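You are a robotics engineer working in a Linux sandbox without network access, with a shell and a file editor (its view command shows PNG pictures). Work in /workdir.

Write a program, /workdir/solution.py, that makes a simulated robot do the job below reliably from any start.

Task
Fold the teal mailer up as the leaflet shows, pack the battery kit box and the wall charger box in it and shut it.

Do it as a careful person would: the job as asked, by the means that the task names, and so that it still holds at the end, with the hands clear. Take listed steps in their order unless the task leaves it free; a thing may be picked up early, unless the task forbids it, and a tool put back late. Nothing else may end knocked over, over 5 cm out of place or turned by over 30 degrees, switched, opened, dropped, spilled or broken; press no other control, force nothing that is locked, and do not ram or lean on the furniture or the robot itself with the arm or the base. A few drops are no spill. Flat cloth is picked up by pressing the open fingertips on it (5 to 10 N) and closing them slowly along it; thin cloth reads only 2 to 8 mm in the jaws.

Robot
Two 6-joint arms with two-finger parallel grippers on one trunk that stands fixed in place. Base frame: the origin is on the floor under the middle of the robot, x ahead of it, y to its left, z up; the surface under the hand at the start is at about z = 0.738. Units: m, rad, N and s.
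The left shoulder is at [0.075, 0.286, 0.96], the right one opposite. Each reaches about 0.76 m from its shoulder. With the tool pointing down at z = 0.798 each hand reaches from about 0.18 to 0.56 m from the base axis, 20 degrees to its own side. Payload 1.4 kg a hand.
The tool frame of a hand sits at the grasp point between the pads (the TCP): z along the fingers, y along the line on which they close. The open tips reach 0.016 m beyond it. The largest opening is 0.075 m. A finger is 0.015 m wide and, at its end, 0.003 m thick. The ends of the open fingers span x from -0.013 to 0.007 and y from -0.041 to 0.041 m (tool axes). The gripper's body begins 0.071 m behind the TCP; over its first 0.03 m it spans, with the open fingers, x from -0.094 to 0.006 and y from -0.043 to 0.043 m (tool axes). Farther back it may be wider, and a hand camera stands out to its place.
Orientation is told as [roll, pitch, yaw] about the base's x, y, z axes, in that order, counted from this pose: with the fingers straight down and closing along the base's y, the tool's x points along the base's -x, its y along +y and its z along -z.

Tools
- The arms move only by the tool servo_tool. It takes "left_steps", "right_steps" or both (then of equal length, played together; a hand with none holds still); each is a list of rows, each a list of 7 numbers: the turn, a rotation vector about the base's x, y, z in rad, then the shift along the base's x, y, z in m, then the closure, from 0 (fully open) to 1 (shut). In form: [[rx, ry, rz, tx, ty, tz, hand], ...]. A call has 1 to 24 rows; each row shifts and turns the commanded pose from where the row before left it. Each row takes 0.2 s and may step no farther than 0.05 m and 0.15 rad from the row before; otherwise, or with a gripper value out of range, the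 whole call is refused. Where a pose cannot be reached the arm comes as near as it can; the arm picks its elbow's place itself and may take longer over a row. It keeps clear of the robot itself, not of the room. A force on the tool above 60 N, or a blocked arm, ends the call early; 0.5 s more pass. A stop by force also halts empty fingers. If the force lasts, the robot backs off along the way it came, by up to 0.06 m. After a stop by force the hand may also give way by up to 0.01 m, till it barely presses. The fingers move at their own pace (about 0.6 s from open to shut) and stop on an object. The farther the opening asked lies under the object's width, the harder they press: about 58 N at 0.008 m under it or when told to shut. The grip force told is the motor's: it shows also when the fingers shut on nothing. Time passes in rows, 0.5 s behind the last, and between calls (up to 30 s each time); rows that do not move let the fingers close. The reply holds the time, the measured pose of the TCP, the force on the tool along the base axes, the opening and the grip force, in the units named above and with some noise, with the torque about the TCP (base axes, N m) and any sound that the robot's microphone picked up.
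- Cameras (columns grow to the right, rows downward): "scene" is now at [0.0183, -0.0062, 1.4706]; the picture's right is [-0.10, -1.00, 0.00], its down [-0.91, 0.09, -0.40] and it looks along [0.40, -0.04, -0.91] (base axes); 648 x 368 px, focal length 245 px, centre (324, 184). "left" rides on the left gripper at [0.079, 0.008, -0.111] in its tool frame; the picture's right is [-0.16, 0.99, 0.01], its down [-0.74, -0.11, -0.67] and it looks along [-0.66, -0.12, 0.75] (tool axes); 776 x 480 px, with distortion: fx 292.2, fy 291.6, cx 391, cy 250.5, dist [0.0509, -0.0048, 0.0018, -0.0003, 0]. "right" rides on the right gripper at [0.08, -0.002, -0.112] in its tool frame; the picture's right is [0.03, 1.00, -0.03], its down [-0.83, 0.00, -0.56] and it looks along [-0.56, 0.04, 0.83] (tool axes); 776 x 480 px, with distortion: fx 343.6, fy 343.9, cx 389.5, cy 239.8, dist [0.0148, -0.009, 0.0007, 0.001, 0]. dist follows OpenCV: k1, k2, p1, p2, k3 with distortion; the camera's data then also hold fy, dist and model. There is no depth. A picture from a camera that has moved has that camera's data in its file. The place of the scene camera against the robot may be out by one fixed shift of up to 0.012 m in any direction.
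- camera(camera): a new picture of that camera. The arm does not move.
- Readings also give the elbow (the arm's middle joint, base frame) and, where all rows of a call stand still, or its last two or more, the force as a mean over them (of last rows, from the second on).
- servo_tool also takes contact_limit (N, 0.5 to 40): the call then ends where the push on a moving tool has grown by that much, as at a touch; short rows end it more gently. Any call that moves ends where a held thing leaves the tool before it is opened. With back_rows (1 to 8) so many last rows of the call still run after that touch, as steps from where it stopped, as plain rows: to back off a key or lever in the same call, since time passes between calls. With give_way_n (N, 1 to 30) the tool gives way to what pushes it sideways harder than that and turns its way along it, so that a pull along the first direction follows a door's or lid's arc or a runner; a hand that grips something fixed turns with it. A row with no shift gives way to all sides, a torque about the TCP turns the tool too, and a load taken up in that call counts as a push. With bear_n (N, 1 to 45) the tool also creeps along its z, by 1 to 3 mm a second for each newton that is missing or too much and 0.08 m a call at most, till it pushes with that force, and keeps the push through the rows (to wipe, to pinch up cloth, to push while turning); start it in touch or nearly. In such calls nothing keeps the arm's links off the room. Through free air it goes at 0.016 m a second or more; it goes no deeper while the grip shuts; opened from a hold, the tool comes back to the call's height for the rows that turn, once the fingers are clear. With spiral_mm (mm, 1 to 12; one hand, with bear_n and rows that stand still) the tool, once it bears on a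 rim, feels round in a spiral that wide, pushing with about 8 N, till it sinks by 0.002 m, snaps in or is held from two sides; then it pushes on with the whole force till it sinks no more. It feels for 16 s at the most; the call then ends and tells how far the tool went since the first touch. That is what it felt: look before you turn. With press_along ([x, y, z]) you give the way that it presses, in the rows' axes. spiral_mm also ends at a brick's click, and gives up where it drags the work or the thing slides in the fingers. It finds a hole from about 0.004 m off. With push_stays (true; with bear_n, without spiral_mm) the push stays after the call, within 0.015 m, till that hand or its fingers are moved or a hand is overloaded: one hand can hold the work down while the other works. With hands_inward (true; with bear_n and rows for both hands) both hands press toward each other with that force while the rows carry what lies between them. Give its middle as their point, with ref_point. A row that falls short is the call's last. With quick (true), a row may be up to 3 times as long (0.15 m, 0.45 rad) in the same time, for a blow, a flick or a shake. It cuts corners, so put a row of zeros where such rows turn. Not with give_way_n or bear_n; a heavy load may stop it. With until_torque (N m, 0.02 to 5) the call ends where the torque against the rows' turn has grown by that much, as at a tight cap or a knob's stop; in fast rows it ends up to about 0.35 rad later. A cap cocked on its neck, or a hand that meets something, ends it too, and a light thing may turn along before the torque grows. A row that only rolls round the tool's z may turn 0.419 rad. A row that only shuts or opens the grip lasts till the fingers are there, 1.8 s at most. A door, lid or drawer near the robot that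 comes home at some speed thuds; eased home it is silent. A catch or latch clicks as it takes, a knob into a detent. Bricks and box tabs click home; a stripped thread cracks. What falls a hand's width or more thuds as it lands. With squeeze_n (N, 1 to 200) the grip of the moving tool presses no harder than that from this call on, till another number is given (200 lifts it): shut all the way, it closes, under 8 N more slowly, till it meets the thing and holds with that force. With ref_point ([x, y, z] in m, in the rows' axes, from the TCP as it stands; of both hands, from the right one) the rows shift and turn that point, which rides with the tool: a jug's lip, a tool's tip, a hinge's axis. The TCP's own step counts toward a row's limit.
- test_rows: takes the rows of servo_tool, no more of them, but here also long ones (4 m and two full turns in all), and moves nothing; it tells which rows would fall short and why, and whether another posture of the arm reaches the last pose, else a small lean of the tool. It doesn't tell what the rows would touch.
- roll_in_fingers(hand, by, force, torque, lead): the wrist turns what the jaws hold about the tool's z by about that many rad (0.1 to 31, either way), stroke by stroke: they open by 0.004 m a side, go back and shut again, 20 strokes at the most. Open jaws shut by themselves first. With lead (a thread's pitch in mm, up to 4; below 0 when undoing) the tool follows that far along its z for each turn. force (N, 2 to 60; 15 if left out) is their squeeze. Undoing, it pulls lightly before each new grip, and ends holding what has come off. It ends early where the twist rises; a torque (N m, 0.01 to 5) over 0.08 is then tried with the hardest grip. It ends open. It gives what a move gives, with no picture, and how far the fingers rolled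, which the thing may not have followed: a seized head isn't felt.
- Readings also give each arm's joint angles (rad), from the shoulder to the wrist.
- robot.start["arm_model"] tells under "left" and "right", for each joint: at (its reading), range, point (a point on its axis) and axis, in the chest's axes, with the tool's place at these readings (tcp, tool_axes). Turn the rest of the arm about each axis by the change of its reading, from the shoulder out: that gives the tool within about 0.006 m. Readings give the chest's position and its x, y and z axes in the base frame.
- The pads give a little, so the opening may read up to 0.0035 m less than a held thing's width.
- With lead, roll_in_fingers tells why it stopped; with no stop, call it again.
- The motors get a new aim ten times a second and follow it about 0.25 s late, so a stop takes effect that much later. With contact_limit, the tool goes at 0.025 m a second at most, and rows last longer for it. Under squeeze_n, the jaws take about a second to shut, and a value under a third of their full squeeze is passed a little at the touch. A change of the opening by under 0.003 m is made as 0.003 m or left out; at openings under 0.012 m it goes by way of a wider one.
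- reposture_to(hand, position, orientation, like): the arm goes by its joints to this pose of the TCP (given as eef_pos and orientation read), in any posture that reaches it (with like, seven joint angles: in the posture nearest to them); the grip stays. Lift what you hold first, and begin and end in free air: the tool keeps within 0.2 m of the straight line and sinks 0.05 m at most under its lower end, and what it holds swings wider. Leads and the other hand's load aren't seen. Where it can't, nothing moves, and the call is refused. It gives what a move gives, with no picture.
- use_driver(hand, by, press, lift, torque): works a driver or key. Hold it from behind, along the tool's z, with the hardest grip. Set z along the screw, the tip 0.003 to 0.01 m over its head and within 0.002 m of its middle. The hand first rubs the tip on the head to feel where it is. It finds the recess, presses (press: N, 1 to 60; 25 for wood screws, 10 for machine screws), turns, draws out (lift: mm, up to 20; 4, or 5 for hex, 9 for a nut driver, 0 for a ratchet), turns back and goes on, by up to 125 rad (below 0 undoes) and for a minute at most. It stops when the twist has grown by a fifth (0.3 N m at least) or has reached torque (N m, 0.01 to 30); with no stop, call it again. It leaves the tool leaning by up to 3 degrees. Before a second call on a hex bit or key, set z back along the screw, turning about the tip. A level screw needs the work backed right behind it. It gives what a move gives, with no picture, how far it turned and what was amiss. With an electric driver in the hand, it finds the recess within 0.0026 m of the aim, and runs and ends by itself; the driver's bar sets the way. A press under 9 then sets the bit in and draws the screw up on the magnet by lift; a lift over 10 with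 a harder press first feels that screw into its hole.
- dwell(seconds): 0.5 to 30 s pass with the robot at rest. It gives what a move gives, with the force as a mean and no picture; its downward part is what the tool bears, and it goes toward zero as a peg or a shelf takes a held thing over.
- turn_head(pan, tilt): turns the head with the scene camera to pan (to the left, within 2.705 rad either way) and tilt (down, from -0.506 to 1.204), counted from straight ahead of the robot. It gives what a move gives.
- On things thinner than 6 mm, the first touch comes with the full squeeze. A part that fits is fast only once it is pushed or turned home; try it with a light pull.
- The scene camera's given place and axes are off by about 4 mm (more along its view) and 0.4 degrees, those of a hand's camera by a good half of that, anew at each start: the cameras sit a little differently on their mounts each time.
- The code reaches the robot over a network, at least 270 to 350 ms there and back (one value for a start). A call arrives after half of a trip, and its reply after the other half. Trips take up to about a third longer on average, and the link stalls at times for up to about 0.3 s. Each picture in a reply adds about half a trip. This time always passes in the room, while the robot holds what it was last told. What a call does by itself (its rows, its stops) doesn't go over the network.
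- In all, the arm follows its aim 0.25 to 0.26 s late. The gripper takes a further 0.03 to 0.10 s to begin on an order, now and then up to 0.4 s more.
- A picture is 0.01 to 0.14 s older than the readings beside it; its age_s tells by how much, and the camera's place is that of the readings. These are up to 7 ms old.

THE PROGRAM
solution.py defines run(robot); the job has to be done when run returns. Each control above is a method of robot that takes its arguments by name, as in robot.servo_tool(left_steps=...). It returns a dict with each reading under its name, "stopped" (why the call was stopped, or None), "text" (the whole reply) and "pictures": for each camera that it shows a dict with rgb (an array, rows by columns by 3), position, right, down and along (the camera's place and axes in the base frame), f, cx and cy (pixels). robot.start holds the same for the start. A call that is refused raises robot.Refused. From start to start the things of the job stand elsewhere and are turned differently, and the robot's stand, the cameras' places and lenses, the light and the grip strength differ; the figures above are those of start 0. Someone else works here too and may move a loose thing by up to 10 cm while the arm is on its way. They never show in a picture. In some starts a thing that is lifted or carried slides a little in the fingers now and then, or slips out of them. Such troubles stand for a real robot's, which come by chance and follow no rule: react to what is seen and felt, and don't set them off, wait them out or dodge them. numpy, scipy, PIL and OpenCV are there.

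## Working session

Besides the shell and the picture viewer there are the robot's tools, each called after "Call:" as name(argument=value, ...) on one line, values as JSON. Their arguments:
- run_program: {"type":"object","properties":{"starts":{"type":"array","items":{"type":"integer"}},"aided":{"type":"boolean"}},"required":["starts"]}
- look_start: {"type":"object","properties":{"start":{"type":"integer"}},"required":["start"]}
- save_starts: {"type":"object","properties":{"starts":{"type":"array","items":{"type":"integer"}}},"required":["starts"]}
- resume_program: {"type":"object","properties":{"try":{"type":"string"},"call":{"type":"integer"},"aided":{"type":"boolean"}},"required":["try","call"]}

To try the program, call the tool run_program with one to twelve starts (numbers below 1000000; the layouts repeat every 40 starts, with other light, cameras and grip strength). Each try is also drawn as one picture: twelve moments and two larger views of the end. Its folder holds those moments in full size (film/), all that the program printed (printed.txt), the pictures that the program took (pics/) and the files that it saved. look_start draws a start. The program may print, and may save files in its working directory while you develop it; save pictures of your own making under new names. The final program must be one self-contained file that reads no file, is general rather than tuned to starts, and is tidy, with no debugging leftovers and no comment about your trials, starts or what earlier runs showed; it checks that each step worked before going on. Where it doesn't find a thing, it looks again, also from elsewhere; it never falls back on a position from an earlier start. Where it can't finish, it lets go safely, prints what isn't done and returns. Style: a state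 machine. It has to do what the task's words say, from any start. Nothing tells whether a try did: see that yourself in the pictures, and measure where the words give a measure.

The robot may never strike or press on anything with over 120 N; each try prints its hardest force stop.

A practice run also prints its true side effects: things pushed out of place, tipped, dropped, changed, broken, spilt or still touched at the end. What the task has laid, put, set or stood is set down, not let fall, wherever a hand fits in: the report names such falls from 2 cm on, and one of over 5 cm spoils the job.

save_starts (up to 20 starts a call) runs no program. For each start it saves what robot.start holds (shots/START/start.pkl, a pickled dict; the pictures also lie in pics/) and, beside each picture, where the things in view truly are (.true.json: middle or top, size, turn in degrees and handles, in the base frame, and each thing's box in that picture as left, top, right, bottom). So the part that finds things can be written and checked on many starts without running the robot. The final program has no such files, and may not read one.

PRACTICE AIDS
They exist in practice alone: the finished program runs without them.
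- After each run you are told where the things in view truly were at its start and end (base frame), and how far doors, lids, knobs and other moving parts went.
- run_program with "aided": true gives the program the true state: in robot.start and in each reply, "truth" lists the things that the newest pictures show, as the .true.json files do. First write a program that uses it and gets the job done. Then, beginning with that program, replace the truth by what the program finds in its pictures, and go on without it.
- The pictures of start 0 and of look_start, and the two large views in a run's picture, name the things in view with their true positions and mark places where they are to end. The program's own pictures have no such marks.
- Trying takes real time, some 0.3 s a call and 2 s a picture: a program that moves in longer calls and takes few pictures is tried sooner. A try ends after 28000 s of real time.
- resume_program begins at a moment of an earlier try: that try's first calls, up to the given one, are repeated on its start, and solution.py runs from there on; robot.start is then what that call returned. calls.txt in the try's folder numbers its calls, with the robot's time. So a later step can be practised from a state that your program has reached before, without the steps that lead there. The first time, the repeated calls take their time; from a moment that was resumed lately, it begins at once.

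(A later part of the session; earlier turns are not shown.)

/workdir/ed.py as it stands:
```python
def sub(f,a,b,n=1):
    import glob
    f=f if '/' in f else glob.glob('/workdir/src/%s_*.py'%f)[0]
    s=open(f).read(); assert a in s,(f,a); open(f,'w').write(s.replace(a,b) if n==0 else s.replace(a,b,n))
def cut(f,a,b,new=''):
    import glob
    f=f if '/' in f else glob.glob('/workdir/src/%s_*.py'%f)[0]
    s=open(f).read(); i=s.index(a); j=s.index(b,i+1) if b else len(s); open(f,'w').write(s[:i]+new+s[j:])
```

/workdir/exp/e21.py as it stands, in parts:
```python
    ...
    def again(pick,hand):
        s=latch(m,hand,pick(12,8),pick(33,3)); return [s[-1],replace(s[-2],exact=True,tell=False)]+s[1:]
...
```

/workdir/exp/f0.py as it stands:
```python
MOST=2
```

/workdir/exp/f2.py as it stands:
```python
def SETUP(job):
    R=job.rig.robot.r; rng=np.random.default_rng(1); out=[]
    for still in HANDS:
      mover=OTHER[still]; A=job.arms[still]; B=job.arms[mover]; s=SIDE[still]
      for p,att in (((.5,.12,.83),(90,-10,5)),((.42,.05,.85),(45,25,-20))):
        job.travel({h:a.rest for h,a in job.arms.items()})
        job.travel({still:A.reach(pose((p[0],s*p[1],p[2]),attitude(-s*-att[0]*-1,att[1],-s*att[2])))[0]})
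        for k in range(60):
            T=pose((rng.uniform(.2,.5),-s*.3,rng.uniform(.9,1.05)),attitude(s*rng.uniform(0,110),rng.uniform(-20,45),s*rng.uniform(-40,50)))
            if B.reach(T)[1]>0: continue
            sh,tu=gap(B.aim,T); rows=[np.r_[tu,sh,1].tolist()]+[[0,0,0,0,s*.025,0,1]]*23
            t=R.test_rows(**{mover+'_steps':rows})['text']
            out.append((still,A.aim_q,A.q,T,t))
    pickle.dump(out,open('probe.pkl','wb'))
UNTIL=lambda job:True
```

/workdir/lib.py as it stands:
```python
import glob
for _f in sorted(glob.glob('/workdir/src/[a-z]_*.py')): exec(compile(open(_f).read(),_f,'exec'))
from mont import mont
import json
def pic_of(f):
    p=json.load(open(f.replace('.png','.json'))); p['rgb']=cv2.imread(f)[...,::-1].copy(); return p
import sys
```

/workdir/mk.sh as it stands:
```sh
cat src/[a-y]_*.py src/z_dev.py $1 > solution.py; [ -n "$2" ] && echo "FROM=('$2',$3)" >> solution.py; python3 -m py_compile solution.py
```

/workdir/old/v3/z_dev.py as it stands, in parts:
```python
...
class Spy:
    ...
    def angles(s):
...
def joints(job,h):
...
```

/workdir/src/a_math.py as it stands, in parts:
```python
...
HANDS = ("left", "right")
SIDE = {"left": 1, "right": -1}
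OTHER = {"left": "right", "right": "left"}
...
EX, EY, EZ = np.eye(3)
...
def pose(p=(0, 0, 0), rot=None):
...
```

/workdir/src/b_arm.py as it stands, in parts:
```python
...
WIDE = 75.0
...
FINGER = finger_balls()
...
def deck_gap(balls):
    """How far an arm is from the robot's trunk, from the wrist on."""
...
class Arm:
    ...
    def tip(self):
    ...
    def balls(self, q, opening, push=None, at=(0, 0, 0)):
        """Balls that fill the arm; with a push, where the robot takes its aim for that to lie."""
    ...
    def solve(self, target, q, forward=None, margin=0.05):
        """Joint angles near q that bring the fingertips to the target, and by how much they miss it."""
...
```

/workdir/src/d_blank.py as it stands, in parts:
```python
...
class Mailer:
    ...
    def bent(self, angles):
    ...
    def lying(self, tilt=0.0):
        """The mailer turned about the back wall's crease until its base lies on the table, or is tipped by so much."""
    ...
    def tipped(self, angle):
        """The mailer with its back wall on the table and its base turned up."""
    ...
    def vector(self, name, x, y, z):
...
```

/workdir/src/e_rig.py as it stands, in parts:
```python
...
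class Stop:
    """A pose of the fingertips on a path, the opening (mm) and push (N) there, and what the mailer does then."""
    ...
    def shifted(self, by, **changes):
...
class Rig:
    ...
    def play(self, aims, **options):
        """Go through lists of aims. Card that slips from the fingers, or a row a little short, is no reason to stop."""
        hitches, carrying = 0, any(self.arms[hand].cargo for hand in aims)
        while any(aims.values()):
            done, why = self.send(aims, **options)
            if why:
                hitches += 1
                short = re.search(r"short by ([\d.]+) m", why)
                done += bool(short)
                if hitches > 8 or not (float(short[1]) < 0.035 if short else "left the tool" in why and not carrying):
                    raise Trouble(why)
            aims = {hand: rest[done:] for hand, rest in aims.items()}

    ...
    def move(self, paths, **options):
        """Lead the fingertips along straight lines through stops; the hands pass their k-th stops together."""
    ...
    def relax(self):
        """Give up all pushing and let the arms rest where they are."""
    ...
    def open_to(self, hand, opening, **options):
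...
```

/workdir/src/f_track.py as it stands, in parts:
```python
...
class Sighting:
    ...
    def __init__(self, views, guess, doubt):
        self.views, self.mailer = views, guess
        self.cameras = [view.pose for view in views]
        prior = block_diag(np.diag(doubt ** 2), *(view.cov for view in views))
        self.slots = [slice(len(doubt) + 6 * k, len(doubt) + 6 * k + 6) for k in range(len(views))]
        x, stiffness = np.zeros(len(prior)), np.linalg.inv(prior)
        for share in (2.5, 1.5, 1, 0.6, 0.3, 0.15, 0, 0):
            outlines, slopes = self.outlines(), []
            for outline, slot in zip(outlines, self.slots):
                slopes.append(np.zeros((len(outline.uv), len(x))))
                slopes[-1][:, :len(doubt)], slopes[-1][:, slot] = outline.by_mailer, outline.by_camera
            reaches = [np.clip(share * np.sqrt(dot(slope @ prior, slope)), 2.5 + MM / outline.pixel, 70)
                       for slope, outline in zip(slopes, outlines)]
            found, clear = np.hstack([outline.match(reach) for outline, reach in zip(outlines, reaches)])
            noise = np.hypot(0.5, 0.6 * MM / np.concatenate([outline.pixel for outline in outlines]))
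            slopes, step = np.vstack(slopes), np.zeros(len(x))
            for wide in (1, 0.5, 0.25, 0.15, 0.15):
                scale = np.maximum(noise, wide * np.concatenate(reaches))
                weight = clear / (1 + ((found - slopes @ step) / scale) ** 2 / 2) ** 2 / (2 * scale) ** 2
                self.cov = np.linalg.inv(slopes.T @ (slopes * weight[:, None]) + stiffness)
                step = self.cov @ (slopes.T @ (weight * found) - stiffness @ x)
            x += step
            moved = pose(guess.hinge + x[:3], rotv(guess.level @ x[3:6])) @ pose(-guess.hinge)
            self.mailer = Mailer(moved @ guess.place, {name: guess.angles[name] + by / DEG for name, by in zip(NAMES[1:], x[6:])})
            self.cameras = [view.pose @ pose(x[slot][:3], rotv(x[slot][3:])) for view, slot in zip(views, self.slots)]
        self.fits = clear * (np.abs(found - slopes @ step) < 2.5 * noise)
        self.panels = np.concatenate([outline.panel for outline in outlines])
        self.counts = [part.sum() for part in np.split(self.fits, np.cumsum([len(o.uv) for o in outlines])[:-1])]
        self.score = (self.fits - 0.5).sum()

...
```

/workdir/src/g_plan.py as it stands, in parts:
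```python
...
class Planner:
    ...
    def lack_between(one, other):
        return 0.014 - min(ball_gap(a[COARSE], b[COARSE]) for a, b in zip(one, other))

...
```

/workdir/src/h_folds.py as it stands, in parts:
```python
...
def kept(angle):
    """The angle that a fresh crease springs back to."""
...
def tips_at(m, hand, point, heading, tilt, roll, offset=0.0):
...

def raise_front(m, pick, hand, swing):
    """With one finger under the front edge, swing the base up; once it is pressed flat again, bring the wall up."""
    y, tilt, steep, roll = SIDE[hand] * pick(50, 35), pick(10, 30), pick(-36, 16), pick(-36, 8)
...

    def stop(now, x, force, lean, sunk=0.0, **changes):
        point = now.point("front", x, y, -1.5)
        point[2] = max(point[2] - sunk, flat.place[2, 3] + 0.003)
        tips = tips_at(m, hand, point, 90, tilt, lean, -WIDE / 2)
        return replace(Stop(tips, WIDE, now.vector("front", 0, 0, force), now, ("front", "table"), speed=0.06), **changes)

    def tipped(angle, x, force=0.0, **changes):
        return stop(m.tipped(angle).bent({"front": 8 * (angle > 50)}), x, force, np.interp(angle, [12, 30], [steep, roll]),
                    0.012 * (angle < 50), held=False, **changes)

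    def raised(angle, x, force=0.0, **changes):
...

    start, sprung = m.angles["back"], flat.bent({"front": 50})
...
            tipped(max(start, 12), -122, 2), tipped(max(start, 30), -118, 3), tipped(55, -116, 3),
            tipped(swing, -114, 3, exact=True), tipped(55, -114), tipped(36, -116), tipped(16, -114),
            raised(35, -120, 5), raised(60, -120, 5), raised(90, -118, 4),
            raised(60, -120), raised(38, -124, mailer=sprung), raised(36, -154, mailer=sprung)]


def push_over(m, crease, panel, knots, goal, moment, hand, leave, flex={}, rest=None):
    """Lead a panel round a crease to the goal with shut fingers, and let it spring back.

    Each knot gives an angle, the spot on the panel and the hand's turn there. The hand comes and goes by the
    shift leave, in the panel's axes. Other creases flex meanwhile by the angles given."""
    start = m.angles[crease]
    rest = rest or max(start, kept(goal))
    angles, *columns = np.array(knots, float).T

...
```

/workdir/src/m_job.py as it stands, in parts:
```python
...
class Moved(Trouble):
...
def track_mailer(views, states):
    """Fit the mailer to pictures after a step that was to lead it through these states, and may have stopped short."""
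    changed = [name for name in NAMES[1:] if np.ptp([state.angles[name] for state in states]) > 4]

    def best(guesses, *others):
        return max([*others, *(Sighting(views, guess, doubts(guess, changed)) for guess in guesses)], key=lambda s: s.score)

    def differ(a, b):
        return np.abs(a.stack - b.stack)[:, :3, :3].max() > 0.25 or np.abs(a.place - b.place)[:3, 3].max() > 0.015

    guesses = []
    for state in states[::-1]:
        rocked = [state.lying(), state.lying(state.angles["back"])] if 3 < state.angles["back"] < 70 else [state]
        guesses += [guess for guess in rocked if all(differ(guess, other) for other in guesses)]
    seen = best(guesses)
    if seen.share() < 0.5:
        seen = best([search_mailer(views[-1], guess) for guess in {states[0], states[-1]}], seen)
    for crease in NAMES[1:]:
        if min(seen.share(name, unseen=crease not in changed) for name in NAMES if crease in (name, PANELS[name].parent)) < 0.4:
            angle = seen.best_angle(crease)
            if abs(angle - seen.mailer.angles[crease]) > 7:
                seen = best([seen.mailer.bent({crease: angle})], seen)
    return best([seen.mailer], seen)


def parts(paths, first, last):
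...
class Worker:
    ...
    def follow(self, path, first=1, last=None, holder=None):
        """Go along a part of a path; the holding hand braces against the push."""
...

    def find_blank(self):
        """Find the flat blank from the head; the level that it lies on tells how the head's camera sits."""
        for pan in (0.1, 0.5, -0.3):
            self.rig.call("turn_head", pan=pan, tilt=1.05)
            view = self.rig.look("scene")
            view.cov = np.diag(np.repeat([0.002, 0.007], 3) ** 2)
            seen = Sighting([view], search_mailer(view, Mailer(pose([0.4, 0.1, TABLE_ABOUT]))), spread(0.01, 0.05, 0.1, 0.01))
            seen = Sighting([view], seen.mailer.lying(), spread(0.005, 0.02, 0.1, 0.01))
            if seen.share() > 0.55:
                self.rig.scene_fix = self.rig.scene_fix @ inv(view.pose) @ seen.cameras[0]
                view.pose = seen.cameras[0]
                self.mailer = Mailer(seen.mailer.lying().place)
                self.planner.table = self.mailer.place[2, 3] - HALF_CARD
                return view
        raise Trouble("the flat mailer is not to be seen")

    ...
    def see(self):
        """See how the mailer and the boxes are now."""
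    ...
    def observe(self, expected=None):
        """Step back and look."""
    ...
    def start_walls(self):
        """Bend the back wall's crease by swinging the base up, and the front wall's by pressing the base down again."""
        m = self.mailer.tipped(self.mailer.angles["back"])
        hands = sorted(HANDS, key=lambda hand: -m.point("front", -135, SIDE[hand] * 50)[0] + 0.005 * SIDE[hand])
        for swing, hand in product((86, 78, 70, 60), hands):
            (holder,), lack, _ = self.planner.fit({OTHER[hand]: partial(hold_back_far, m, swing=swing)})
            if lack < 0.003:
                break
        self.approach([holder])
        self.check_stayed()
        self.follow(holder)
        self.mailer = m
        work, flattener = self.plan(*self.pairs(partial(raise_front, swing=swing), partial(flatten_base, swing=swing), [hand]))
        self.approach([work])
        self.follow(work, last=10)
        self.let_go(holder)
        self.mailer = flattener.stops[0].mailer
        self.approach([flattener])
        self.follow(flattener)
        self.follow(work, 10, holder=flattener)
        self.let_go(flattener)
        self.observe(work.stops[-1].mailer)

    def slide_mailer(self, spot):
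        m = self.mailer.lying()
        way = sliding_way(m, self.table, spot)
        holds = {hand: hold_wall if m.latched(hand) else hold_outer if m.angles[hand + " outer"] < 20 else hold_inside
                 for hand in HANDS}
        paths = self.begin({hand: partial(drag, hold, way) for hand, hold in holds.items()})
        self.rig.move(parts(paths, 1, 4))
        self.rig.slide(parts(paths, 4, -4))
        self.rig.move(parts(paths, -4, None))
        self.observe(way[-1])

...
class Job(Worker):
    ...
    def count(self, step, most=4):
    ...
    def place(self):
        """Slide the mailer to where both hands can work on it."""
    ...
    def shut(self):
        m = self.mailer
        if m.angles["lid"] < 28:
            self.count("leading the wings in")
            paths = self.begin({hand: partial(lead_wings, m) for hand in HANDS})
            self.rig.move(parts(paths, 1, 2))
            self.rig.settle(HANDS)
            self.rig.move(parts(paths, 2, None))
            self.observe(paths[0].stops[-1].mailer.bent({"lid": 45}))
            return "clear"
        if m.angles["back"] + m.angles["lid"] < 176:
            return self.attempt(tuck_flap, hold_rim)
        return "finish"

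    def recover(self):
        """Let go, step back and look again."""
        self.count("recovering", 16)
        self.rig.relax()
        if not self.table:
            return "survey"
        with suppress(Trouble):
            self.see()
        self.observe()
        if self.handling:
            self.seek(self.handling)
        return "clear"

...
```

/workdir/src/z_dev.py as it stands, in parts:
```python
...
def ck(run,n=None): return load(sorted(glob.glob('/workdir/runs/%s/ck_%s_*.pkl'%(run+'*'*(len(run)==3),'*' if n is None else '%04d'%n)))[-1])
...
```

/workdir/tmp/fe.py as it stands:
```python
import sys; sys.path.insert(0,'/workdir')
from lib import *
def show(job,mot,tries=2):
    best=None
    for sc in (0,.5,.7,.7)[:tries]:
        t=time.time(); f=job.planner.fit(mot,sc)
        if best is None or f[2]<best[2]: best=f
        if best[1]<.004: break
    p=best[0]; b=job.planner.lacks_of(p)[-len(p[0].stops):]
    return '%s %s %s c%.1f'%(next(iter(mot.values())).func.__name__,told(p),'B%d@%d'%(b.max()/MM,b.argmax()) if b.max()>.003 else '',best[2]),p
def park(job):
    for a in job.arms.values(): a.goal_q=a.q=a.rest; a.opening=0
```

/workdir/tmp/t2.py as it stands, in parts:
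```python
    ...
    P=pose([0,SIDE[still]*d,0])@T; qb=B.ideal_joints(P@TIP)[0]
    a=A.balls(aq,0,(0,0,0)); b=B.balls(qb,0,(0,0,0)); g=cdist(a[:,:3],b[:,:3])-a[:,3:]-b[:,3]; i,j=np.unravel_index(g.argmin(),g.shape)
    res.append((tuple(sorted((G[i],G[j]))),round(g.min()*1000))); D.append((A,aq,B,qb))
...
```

```bash
cd /workdir && cat runs/074_start2/log.txt
```

```text
resumed /workdir/runs/072_start2/ck_0139_.pkl
142 PLAN raise_front r[73,28,-24,-34] l[10,28,85,34,0]  1s
   [148] right hand out of reach, approached as far as the arm can: row 9 (row 9: the arm would meet the other arm; sho
   [149] right hand out of reach, approached as far as the arm can: row 1 (row 1: the arm would meet the other arm; sho
In state walls: right hand out of reach, approached as far as the arm can: row 1 (row 1: the arm would meet the other arm; short by 0.038 m and 0.035 rad)
 153 saw 0.68 @442,104/6.1 tilt55.1 F=33(5) B=54(70) 2s
   [155] the left forearm leant on something, up to 8 N
In state recover: an arm finds no free way
 159 saw 0.03 @687,-157/96.3 tilt55.1 F=33(-4) B=72(65) lid=125(23) lFE=1(-7) lW=1(8) lO=-0(-16) 2s
 166 saw 0.20 @577,141/1.9 tilt55.0 F=-10(1) lFE=1(-7) lW=42(1) lO=16(-34) rBE=44(0) rT=11(-0) 4s
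In state recover: the mailer does not look as it should
END recover 166 real 100 cpu 17
```

```bash
cd /workdir && cat runs/074_start2/moves.txt; cat > tmp/t1.py <<'E'
from fe import *
job=ck('072_start2',139); m=job.mailer.tipped(7); sw=78; hand='right'
s,p=show(job,{OTHER[hand]:partial(hold_back_far,m,swing=sw)},1); print(s)
a=job.arms['left']; b=job.arms[hand]; a.goal_q=qa=p[0].joints[-1]; a.opening=0; a.push=-28*EZ
s,p=show(job,{hand:partial(raise_front,m,swing=sw),OTHER[hand]:partial(flatten_base,m,swing=sw)},1); print(s)
G=['fing']*(2*len(FINGER))+['palm']*25+['body']*5+['bump']+['stalk']*9+['cam']+['wrist']*2+['w4']*3+['fore%d'%i for i in range(8)]+['up']*6
def gg(a,b):
    g=cdist(a[:,:3],b[:,:3])-a[:,3:]-b[:,3]; i,j=np.unravel_index(g.argmin(),g.shape); return '%s-%s %d'%(G[i],G[j],g.min()*1000)
for k in (4,5,6):
    q=p[0].joints[k]; f=p[0].stops[k].force
    print(k,gg(a.balls(qa,0),b.balls(q,75)),'|',gg(a.balls(qa,0,a.push),b.balls(q,75,f)),'|',gg(a.balls(qa,0,0*EZ),b.balls(q,75,f)))
E
cd tmp && time python3 t1.py
```

```text
142 |l 105,77,1 e-1.9,0.5,-2.0 F2,-0,30 p0,0,-28 w0.0 q0.84
145 |l 104,77,1 e-2.2,0.6,-2.4 F0,0,30 p0,0,-28 w0.0 q0.84 |r -111,-74,27 e-2.0,-0.8,-1.5 F1,-1,2 p0,0,0 w74.7 q2.37
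149 |l 104,77,1 e-2.3,0.5,-1.8 F0,0,32 p0,0,-28 w0.0 q0.84 |r 33,-69,192 e-32.6,4.7,-5.6 F-4,-1,-1 p3,-0,0 w75.0 q1.85
hold_back_far l[107,76,80,-11,8]  c0.5
raise_front r[76,25,-23,-36] l[10,29,87,35,0]  c1.8
4 fore0-wrist 84 | fore0-fing 36 | fore1-fing 57
5 fore2-fing 34 | fore0-fing 27 | fore2-fing 24
6 fore4-fing 21 | fore1-fing 18 | w4-fing 20
real	0m3.198s
user	0m3.239s
sys	0m0.083s
```

```bash
cd /workdir && python3 - <<'E'
from ed import *
cut('m','    def recover(self):','        if self.handling:','''    def recover(self):
        """Let go, step back and look again."""
        self.count("recovering", 16)
        self.withdraw()
        if not self.table:
            return "survey"
        with suppress(Trouble):
            self.see()
        self.observe()
''')
sub('m','''    def find_blank(self):''','''    def withdraw(self):
        """Let go and draw each hand back along its fingers, as far as there is room."""
        hands = sorted(HANDS, key=lambda hand: np.linalg.norm(self.arms[hand].push))
        self.rig.relax()
        for hand in hands:
            arm = self.arms[hand]
            for back in (0.09, 0.06, 0.03) if arm.tip[2, 3] < self.planner.table + 0.25 else ():
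                stop = Stop(pose(0.1 * back * EZ) @ arm.goal @ pose(-back * EZ), arm.opening)
                q, miss = arm.solve(stop.pose, arm.goal_q)
                bodies = self.planner.bodies(hand, q, arm.opening)
                if max(miss - 0.01, 0.015 - deck_gap(bodies[1]), self.planner.lack_between(bodies, self.planner.bodies(OTHER[hand]))) < 0.005:
                    self.rig.move({hand: [stop]})
                    break

    def find_blank(self):''')
sub('m','''            self.rig.relax()
            if self.mailer:''','''            self.withdraw()
            if self.mailer:''')
sub('src/f_track.py','self.score = (self.fits - 0.5).sum()','self.score = (self.fits - 0.5).sum() - 0.5 * x @ stiffness @ x')
sub('m','''    return best([seen.mailer], seen)
''','''    return best([seen.mailer])
''')
sub('m','''        self.rig.move(parts(paths, 1, 4))
''','''        self.passed += way
        self.rig.move(parts(paths, 1, 4))
''')
sub('m','''            self.rig.move(parts(paths, 1, 2))
''','''            self.passed += [stop.mailer for stop in paths[0].stops]
            self.rig.move(parts(paths, 1, 2))
''')
sub('exp/f2.py',"rows=[np.r_[tu,sh,1].tolist()]+[[0,0,0,0,s*.025,0,1]]*23","rows=[np.r_[tu,sh,0].tolist()]+[[0,0,0,0,s*.025,0,0]]*23")
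sub('exp/f2.py',"        for k in range(60):","        job.rig.open_to(mover,WIDE)\n        for k in range(60):")
sub('exp/f2.py',"s*rng.uniform(0,110),rng.uniform(-20,45)","s*rng.uniform(30,110),rng.uniform(5,50)")
E
sh mk.sh exp/f2.py 072_start2 139
```

```text
(no output)
```

Call:
resume_program(try="072_start2", call=139)

```text
start 2: the program ran to its end; ended at 365 s after 127 calls; force stops 0; side effects: none; picture: runs/075_start2/film.png
truly, at the start (base frame, m): teal mailer middle [0.398, 0.146, 0.751], turned -84.0 degrees; battery kit box middle [0.638, -0.102, 0.758], turned -115.0 degrees; teal mailer inside top [0.402, 0.147, 0.752], turned -84.0 degrees; wall charger box middle [0.327, -0.211, 0.763], turned 118.0 degrees; teal mailer front wall middle [0.298, 0.136, 0.751], turned to 0.0 degrees (shut 90.0, open 0.0); teal mailer left front ear middle [0.285, 0.27, 0.751], turned to -0.0 degrees (shut 90.0, open 0.0); teal mailer left outer wall middle [0.383, 0.288, 0.751], turned to 0.0 degrees (shut 90.0, open 0.0); teal mailer back wall middle [0.499, 0.156, 0.751], turned to -0.0 degrees (shut 90.0, open 0.0); teal mailer left wall top middle [0.38, 0.326, 0.751], turned to 0.0 degrees (shut 90.0, open 0.0); teal mailer left back ear middle [0.483, 0.291, 0.751], turned to 0.0 degrees (shut 90.0, open 0.0); teal mailer right front ear middle [0.313, 0.002, 0.751], turned to -0.0 degrees (shut 90.0, open 0.0); teal mailer left inner wall middle [0.376, 0.363, 0.751], turned to 0.0 degrees (shut 90.0, open 0.0); teal mailer right outer wall middle [0.413, 0.004, 0.751], turned to 0.0 degrees (shut 90.0, open 0.0); teal mailer right wall top middle [0.417, -0.034, 0.751], turned to 0.0 degrees (shut 90.0, open 0.0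); teal mailer right back ear middle [0.511, 0.022, 0.751], turned to 0.0 degrees (shut 90.0, open 0.0); teal mailer lid middle [0.598, 0.167, 0.751], turned to -0.0 degrees (shut 90.0, open 0.0)
truly, at the end (base frame, m): teal mailer middle [0.391, 0.109, 0.759], turned -86.0 degrees; teal mailer inside top [0.396, 0.109, 0.76], turned -86.0 degrees; wall charger box middle [0.392, -0.376, 0.763], turned 0.0 degrees; teal mailer right outer wall middle [0.402, -0.034, 0.759], turned to 1.0 degrees (shut 90.0, open 0.0); teal mailer right wall top middle [0.405, -0.071, 0.76], turned to 0.1 degrees (shut 90.0, open 0.0); teal mailer right inner wall middle [0.408, -0.109, 0.761], turned to 0.0 degrees (shut 90.0, open 0.0); teal mailer right front ear middle [0.303, -0.033, 0.771], turned to 0.0 degrees (shut 90.0, open 0.0); teal mailer right back ear middle [0.5, -0.018, 0.751], turned to 0.1 degrees (shut 90.0, open 0.0); teal mailer front wall middle [0.292, 0.102, 0.771], turned to 1.2 degrees (shut 90.0, open 0.0); teal mailer back wall middle [0.492, 0.116, 0.751], turned to 6.8 degrees (shut 90.0, open 0.0); teal mailer right lid wing middle [0.601, 0.001, 0.751], turned to 0.1 degrees (shut 90.0, open 0.0); yellow cloth middle [0.294, 0.633, 0.768], its own corners [[0.373, 0.662, 0.755], [0.336, 0.591, 0.752], [0.214, 0.595, 0.75], [0.233, 0.735, 0.752]], 29% lying open; teal mailer lid middle [0.591, 0.124, 0.751], turned to 0.0 degrees (shut 90.0, open 0.0); teal mailer left inner wall middle [0.376, 0.327, 0.761], turned to -0.0 degrees (shut 90.0, open 0.0); teal mailer left wall top middle [0.378, 0.289, 0.76], turned to 0.1 degrees (shut 90.0, open 0.0); teal mailer left outer wall middle [0.381, 0.252, 0.759], turned to 1.0 degrees (shut 90.0, open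 0.0)
truly, parts that move: teal mailer front wall turns from 90 (shut) to 0 (open) degrees: 0 at the start, 0 to 1.2 on the way, 1.2 at the end; teal mailer left front ear turns from 90 (shut) to 0 (open) degrees: -0 at the start, -0 to -0 on the way, 0 at the end; teal mailer left outer wall turns from 90 (shut) to 0 (open) degrees: 0 at the start, 0 to 1 on the way, 1 at the end; teal mailer back wall turns from 90 (shut) to 0 (open) degrees: -0 at the start, -0 to 6.8 on the way, 6.8 at the end; teal mailer left wall top turns from 90 (shut) to 0 (open) degrees: 0 at the start, 0 to 0.1 on the way, 0.1 at the end; teal mailer left back ear turns from 90 (shut) to 0 (open) degrees: 0 at the start, 0 to 0 on the way, 0 at the end; teal mailer right front ear turns from 90 (shut) to 0 (open) degrees: -0 at the start, -0 to -0 on the way, 0 at the end; teal mailer left inner wall turns from 90 (shut) to 0 (open) degrees: 0 at the start, 0 to 0 on the way, -0 at the end
```

```bash
cd /workdir/tmp && sed -e "s/073_/075_/; s/B.balls(qb,0,/B.balls(qb,75,/; s/range(8)\]/range(8)]+['up']*6/" t2.py > t4.py; python3 t4.py
```

```text
('body', 'fing') [7, 12]
('body', 'wrist') [-9]
('bump', 'fing') [-20]
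('bump', 'palm') [-17]
('bump', 'stalk') [-14]
('cam', 'wrist') [0]
('fing', 'fore0') [-4, 5, 6, 6, 7, 8, 9, 10, 11, 11, 18, 18, 20]
('fing', 'fore1') [-29, 2]
('fing', 'fore3') [-17, -16, -2, 11]
('fing', 'fore4') [3]
('fing', 'fore5') [-8, -3, -2]
('fing', 'fore6') [8, 9]
('fing', 'palm') [-7, 7, 14]
('fing', 'up') [7, 14]
('fing', 'w4') [8, 8, 9, 10, 10, 10, 11, 11, 11, 11, 13, 13, 17, 17]
('fing', 'wrist') [-4, -3, -3, -1, 0, 2, 2, 3, 3, 3, 4, 4, 5, 5, 5, 5, 5, 5, 5, 6, 6, 7, 7, 7, 8, 9, 9, 9, 11, 13]
('fore0', 'palm') [11]
('fore0', 'wrist') [-3, 9, 11]
('fore2', 'wrist') [-14, -5, -4, -3, -2, 5]
('fore3', 'wrist') [-28]
('fore4', 'palm') [2]
('fore5', 'wrist') [-5]
('palm', 'w4') [10, 18]
('palm', 'wrist') [-1, 5, 5]
('w4', 'wrist') [3, 5, 6, 6]
('wrist', 'wrist') [0, 6]
```

```bash
cd /workdir && python3 - <<'E'
from ed import *
sub('g','return 0.014 - min(ball_gap','return 0.019 - min(ball_gap')
sub('e','float(short[1]) < 0.035','float(short[1]) < 0.05')
cut('h','def raise_front(','def push_over(','''def raise_front(m, pick, hand, swing):
    """With one finger under the front edge, swing the base up; once it is pressed flat again, bring the wall up."""
    y, tilt, steep, roll = SIDE[hand] * pick(60, 35), pick(22, 25), pick(-36, 16), pick(-38, 10)
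    flat = m.lying().bent({"back": kept(swing)})

    def stop(now, x, force, lean, sunk=0.0, opening=WIDE, **changes):
        point = now.point("front", x, y, -1.5)
        point[2] = max(point[2] - sunk, flat.place[2, 3] + 0.003)
        tips = tips_at(m, hand, point, 90, tilt, lean, -opening / 2)
        return replace(Stop(tips, opening, now.vector("front", 0, 0, force), now, ("front", "table"), speed=0.06), **changes)

    def tipped(angle, x, force=0.0, **changes):
        high = angle > 45
        return stop(m.tipped(angle).bent({"front": m.angles["front"] + 8 * high}), x, force, np.interp(angle, [12, 30], [steep, roll]),
                    0.012 * (not high), 40 if high else WIDE, held=False, **changes)

    def raised(angle, x, force=0.0, **changes):
        return stop(flat.bent({"front": angle}), x, force, np.interp(angle, [30, 80], [roll, -20]), **changes)

    start, sprung = m.angles["back"], flat.bent({"front": 50})
    return [tipped(start, -147).shifted(0.035 * EZ), tipped(start, -145, exact=True), tipped(start, -130),
            tipped(max(start, 12), -122, 2), tipped(max(start, 30), -118, 3), tipped(50, -116, 3), tipped(25 + swing / 2, -115, 3),
            tipped(swing, -114, 3), tipped(25 + swing / 2, -114), tipped(50, -114), tipped(34, -116), tipped(16, -114),
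            raised(35, -120, 5), raised(60, -120, 5), raised(90, -118, 4),
            raised(60, -120), raised(38, -124, mailer=sprung), raised(36, -154, mailer=sprung)]


''')
sub('m','self.follow(work, last=10)','swung = sum(not stop.held for stop in work.stops)\n        self.follow(work, last=swung)')
sub('m','self.follow(work, 10, holder','self.follow(work, swung, holder')
E
sh mk.sh exp/f0.py 072_start2 139
```

```text
(no output)
```

Call:
resume_program(try="072_start2", call=139, aided=true)

```text
start 2: the program ran to its end; ended at 1426 s after 417 calls; force stops 1, the hardest at 64 N; side effects: none; picture: runs/076_start2/film.png
truly, at the start (base frame, m): teal mailer middle [0.398, 0.146, 0.751], turned -84.0 degrees; battery kit box middle [0.638, -0.102, 0.758], turned -115.0 degrees; teal mailer inside top [0.402, 0.147, 0.752], turned -84.0 degrees; wall charger box middle [0.327, -0.211, 0.763], turned 118.0 degrees; teal mailer front wall middle [0.298, 0.136, 0.751], turned to 0.0 degrees (shut 90.0, open 0.0); teal mailer left front ear middle [0.285, 0.27, 0.751], turned to -0.0 degrees (shut 90.0, open 0.0); teal mailer left outer wall middle [0.383, 0.288, 0.751], turned to 0.0 degrees (shut 90.0, open 0.0); teal mailer back wall middle [0.499, 0.156, 0.751], turned to -0.0 degrees (shut 90.0, open 0.0); teal mailer left wall top middle [0.38, 0.326, 0.751], turned to 0.0 degrees (shut 90.0, open 0.0); teal mailer left back ear middle [0.483, 0.291, 0.751], turned to 0.0 degrees (shut 90.0, open 0.0); teal mailer right front ear middle [0.313, 0.002, 0.751], turned to -0.0 degrees (shut 90.0, open 0.0); teal mailer left inner wall middle [0.376, 0.363, 0.751], turned to 0.0 degrees (shut 90.0, open 0.0); teal mailer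 right outer wall middle [0.413, 0.004, 0.751], turned to 0.0 degrees (shut 90.0, open 0.0); teal mailer right wall top middle [0.417, -0.034, 0.751], turned to 0.0 degrees (shut 90.0, open 0.0); teal mailer right back ear middle [0.511, 0.022, 0.751], turned to 0.0 degrees (shut 90.0, open 0.0); teal mailer lid middle [0.598, 0.167, 0.751], turned to -0.0 degrees (shut 90.0, open 0.0)
truly, at the end (base frame, m): teal mailer middle [0.416, 0.055, 0.751], turned -90.0 degrees; battery kit box middle [0.378, -0.477, 0.758], turned 179.0 degrees; teal mailer inside top [0.42, 0.055, 0.753], turned -90.0 degrees; wall charger box middle [0.392, -0.376, 0.763], turned 0.0 degrees; teal mailer right lid wing middle [0.487, -0.067, 0.886], turned to 1.3 degrees (shut 90.0, open 0.0); teal mailer left lid wing middle [0.487, 0.179, 0.885], turned to 1.4 degrees (shut 90.0, open 0.0); teal mailer tuck flap middle [0.485, 0.056, 0.98], turned to 0.2 degrees (shut 90.0, open 0.0); teal mailer left inner wall middle [0.416, 0.199, 0.83], turned to 78.6 degrees (shut 90.0, open 0.0); teal mailer lid middle [0.488, 0.056, 0.885], turned to 7.3 degrees (shut 90.0, open 0.0); teal mailer left wall top middle [0.416, 0.217, 0.8], turned to 4.5 degrees (shut 90.0, open 0.0); teal mailer right back ear middle [0.456, -0.054, 0.787], turned to 81.5 degrees (shut 90.0, open 0.0); teal mailer right front ear middle [0.378, -0.052, 0.786], turned to 84.3 degrees (shut 90.0, open 0.0); teal mailer left back ear middle [0.457, 0.154, 0.787], turned to 103.1 degrees (shut 90.0, open 0.0); teal mailer left front ear middle [0.377, 0.154, 0.786], turned to 103.2 degrees (shut 90.0, open 0.0); teal mailer left outer wall middle [0.416, 0.189, 0.774], turned to 42.8 degrees (shut 90.0, open 0.0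); teal mailer right outer wall middle [0.416, -0.088, 0.751], turned to -0.7 degrees (shut 90.0, open 0.0)
truly, parts that move: teal mailer front wall turns from 90 (shut) to 0 (open) degrees: 0 at the start, 0 to 152.6 on the way, 86.8 at the end; teal mailer left front ear turns from 90 (shut) to 0 (open) degrees: -0 at the start, -45.8 to 171.9 on the way, 103.2 at the end; teal mailer left outer wall turns from 90 (shut) to 0 (open) degrees: 0 at the start, -3.4 to 80.1 on the way, 42.8 at the end; teal mailer back wall turns from 90 (shut) to 0 (open) degrees: -0 at the start, -0 to 149.3 on the way, 78.9 at the end; teal mailer left wall top turns from 90 (shut) to 0 (open) degrees: 0 at the start, -18.4 to 72.8 on the way, 4.5 at the end; teal mailer left back ear turns from 90 (shut) to 0 (open) degrees: 0 at the start, -30.2 to 172 on the way, 103.1 at the end; teal mailer right front ear turns from 90 (shut) to 0 (open) degrees: -0 at the start, -49.3 to 157.7 on the way, 84.3 at the end; teal mailer left inner wall turns from 90 (shut) to 0 (open) degrees: 0 at the start, -0.1 to 153 on the way, 78.6 at the end
```

```bash
cd /workdir && cat runs/076_start2/log.txt
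```

```text
resumed /workdir/runs/072_start2/ck_0139_.pkl
142 PLAN raise_front r[73,30,-23,-32] l[10,30,90,35,0]  1s
 161 saw 0.90 @415,106/10.1  F=10 B=23 1s
164 PLAN raise_front r[67,26,-37,-38] l[10,30,90,35,0]  1s
 182 saw 0.95 @413,106/9.8  F=47 1s
182 PLAN drag l[0,135,40,15,0] r[0,135,40,15,0]  0s
 197 saw 0.94 @422,66/3.7  1s
197 PLAN raise_back l[201,134,4,19,64,181,121,5,3,70] r[5,0,60,25,-22]  3s
 209 saw 0.96   B=44 1s
209 PLAN crease_back l[177,131,-12,28,75,149,93,-4,-16,71,148,86,18,-3,35]M6@11 r[0,200,86,36]  25s
 227 saw 0.85   B=83 lid=8 lBE=-0(-14) rBE=0(-14) 1s
227 PLAN crease_front r[-32,106,29,-17,-27] l[36,94,73,38,-11]  4s
 243 saw 0.69   F=87 lFE=-2(-21) lBE=-1(-14) rFE=-1(-23) rBE=-1(-14) 1s
243 PLAN crease_back_ear l[83,-15,16,62,83,11,43,32,83,14,38,-15,19] r[0,200,85,35]  2s
 258 saw 0.77   B=71 lFE=-4(-21) lBE=82 rFE=-2(-23) rBE=-2(-14) 1s
258 PLAN twist_front_ear l[0,15] r[0,200,85,35]  0s
 276 saw 0.81   lFE=85 rFE=-2(-23) rBE=-4(-14) 1s
276 PLAN crease_back_ear r[83,3,5,52,83,6,36,30,83,48,35,-15,20] l[0,200,85,35]  0s
 291 saw 0.85   B=63 rFE=-3(-23) rBE=83 1s
291 PLAN crease_back l[190,131,22,31,69,152,94,7,9,76,148,86,12,-6,27]M5@3 r[0,202,87,37]  24s
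 311 saw 0.82 @408,68/7.3  B=84 rFE=-4(-23) 1s
311 PLAN drag l[-7,139,37,27,3] r[-1,134,-7,21,8]  2s
 326 saw 0.82 @428,46/-0.2  B=79 rFE=-5(-23) 1s
326 PLAN twist_front_ear r[2,16] l[0,200,85,35]  0s
 344 saw 0.87   rFE=84 1s
344 PLAN stand_back r[195,126,11,10,64] l[0,200,85,35]  1s
 358 saw 0.86   B=84 0s
358 PLAN lift_side l[15,0] r[-13,35,40,28,9]  0s
 376 saw 0.86   lI=7 0s
376 PLAN fold_side l[12,18,32,55] r[-13,35,40,28,9]  1s
 395 saw 0.88   B=80 lO=6(10) lT=38(4) lI=49(81) 1s
395 PLAN stand_back l[194,128,8,12,65] r[0,200,85,35]  2s
 411 saw 0.86   B=84 lT=38(4) lI=50(81) 0s
411 PLAN fold_side l[16,18,30,55]R4@3 T5@3 r[-13,35,40,28,9]  9s
 440 saw 0.85 @433,41/-3.7  F=77 B=73 lFE=80 lBE=78 lO=24 lT=54(35) lI=43(63) 1s
440 PLAN drag l[-12,34,42,25,11] r[-3,138,37,27,5]  1s
 451 saw 0.88 @425,54/-0.4  lT=54(35) lI=45(63) 0s
451 PLAN stand_back l[191,127,14,19,66] r[0,200,85,35]  2s
 467 saw 0.86   B=84 lO=15 lT=46(35) lI=44(63) 0s
467 PLAN stand_front l[-20,90,20,-22] r[0,200,85,35]  1s
 485 saw 0.85   F=88 lT=44(35) lI=47(63) 0s
485 PLAN fold_side l[8,18,31,55]M5@7 r[-13,35,41,28,10]  5s
   [495] stopped in row 18 (left hand): the held thing left the tool; the commanded pose is now the measured one
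   [505] stopped in row 13 (left hand): the force on the tool passed its limit at 64 N (the readings are from after the
In state sides: stopped in row 13 (left hand): the force on the tool passed its limit at 64 N (the readings are from after the stop); the commanded pose is now the measured one
 511 saw 0.87 @451,24/-7.4  lFE=80(104) lBE=104 lO=43 lT=28(5) lI=57(79) 1s
 519 saw 0.81   lFE=100(104) lT=35(5) lI=48(79) 1s
519 PLAN drag l[-12,29,31,29,6] r[-6,139,40,28,4]  4s
 531 saw 0.82 @427,51/-0.6  B=79 lT=37(4) lI=47(78) 0s
531 PLAN stand_back l[194,128,13,17,62] r[0,200,85,35]  1s
 547 saw 0.80   B=84 lFE=105 lT=38(4) lI=46(79) 0s
547 PLAN fold_side l[16,18,30,55]R16@2 T12@2 r[-13,34,38,27,10]  8s
In state sides: there is no room for a motion
 551 saw 0.81   lT=39(4) lI=46(79) 0s
 556 saw 0.80   lT=39(4) lI=45(79) 0s
END clear 556 real 1314 cpu 161
```

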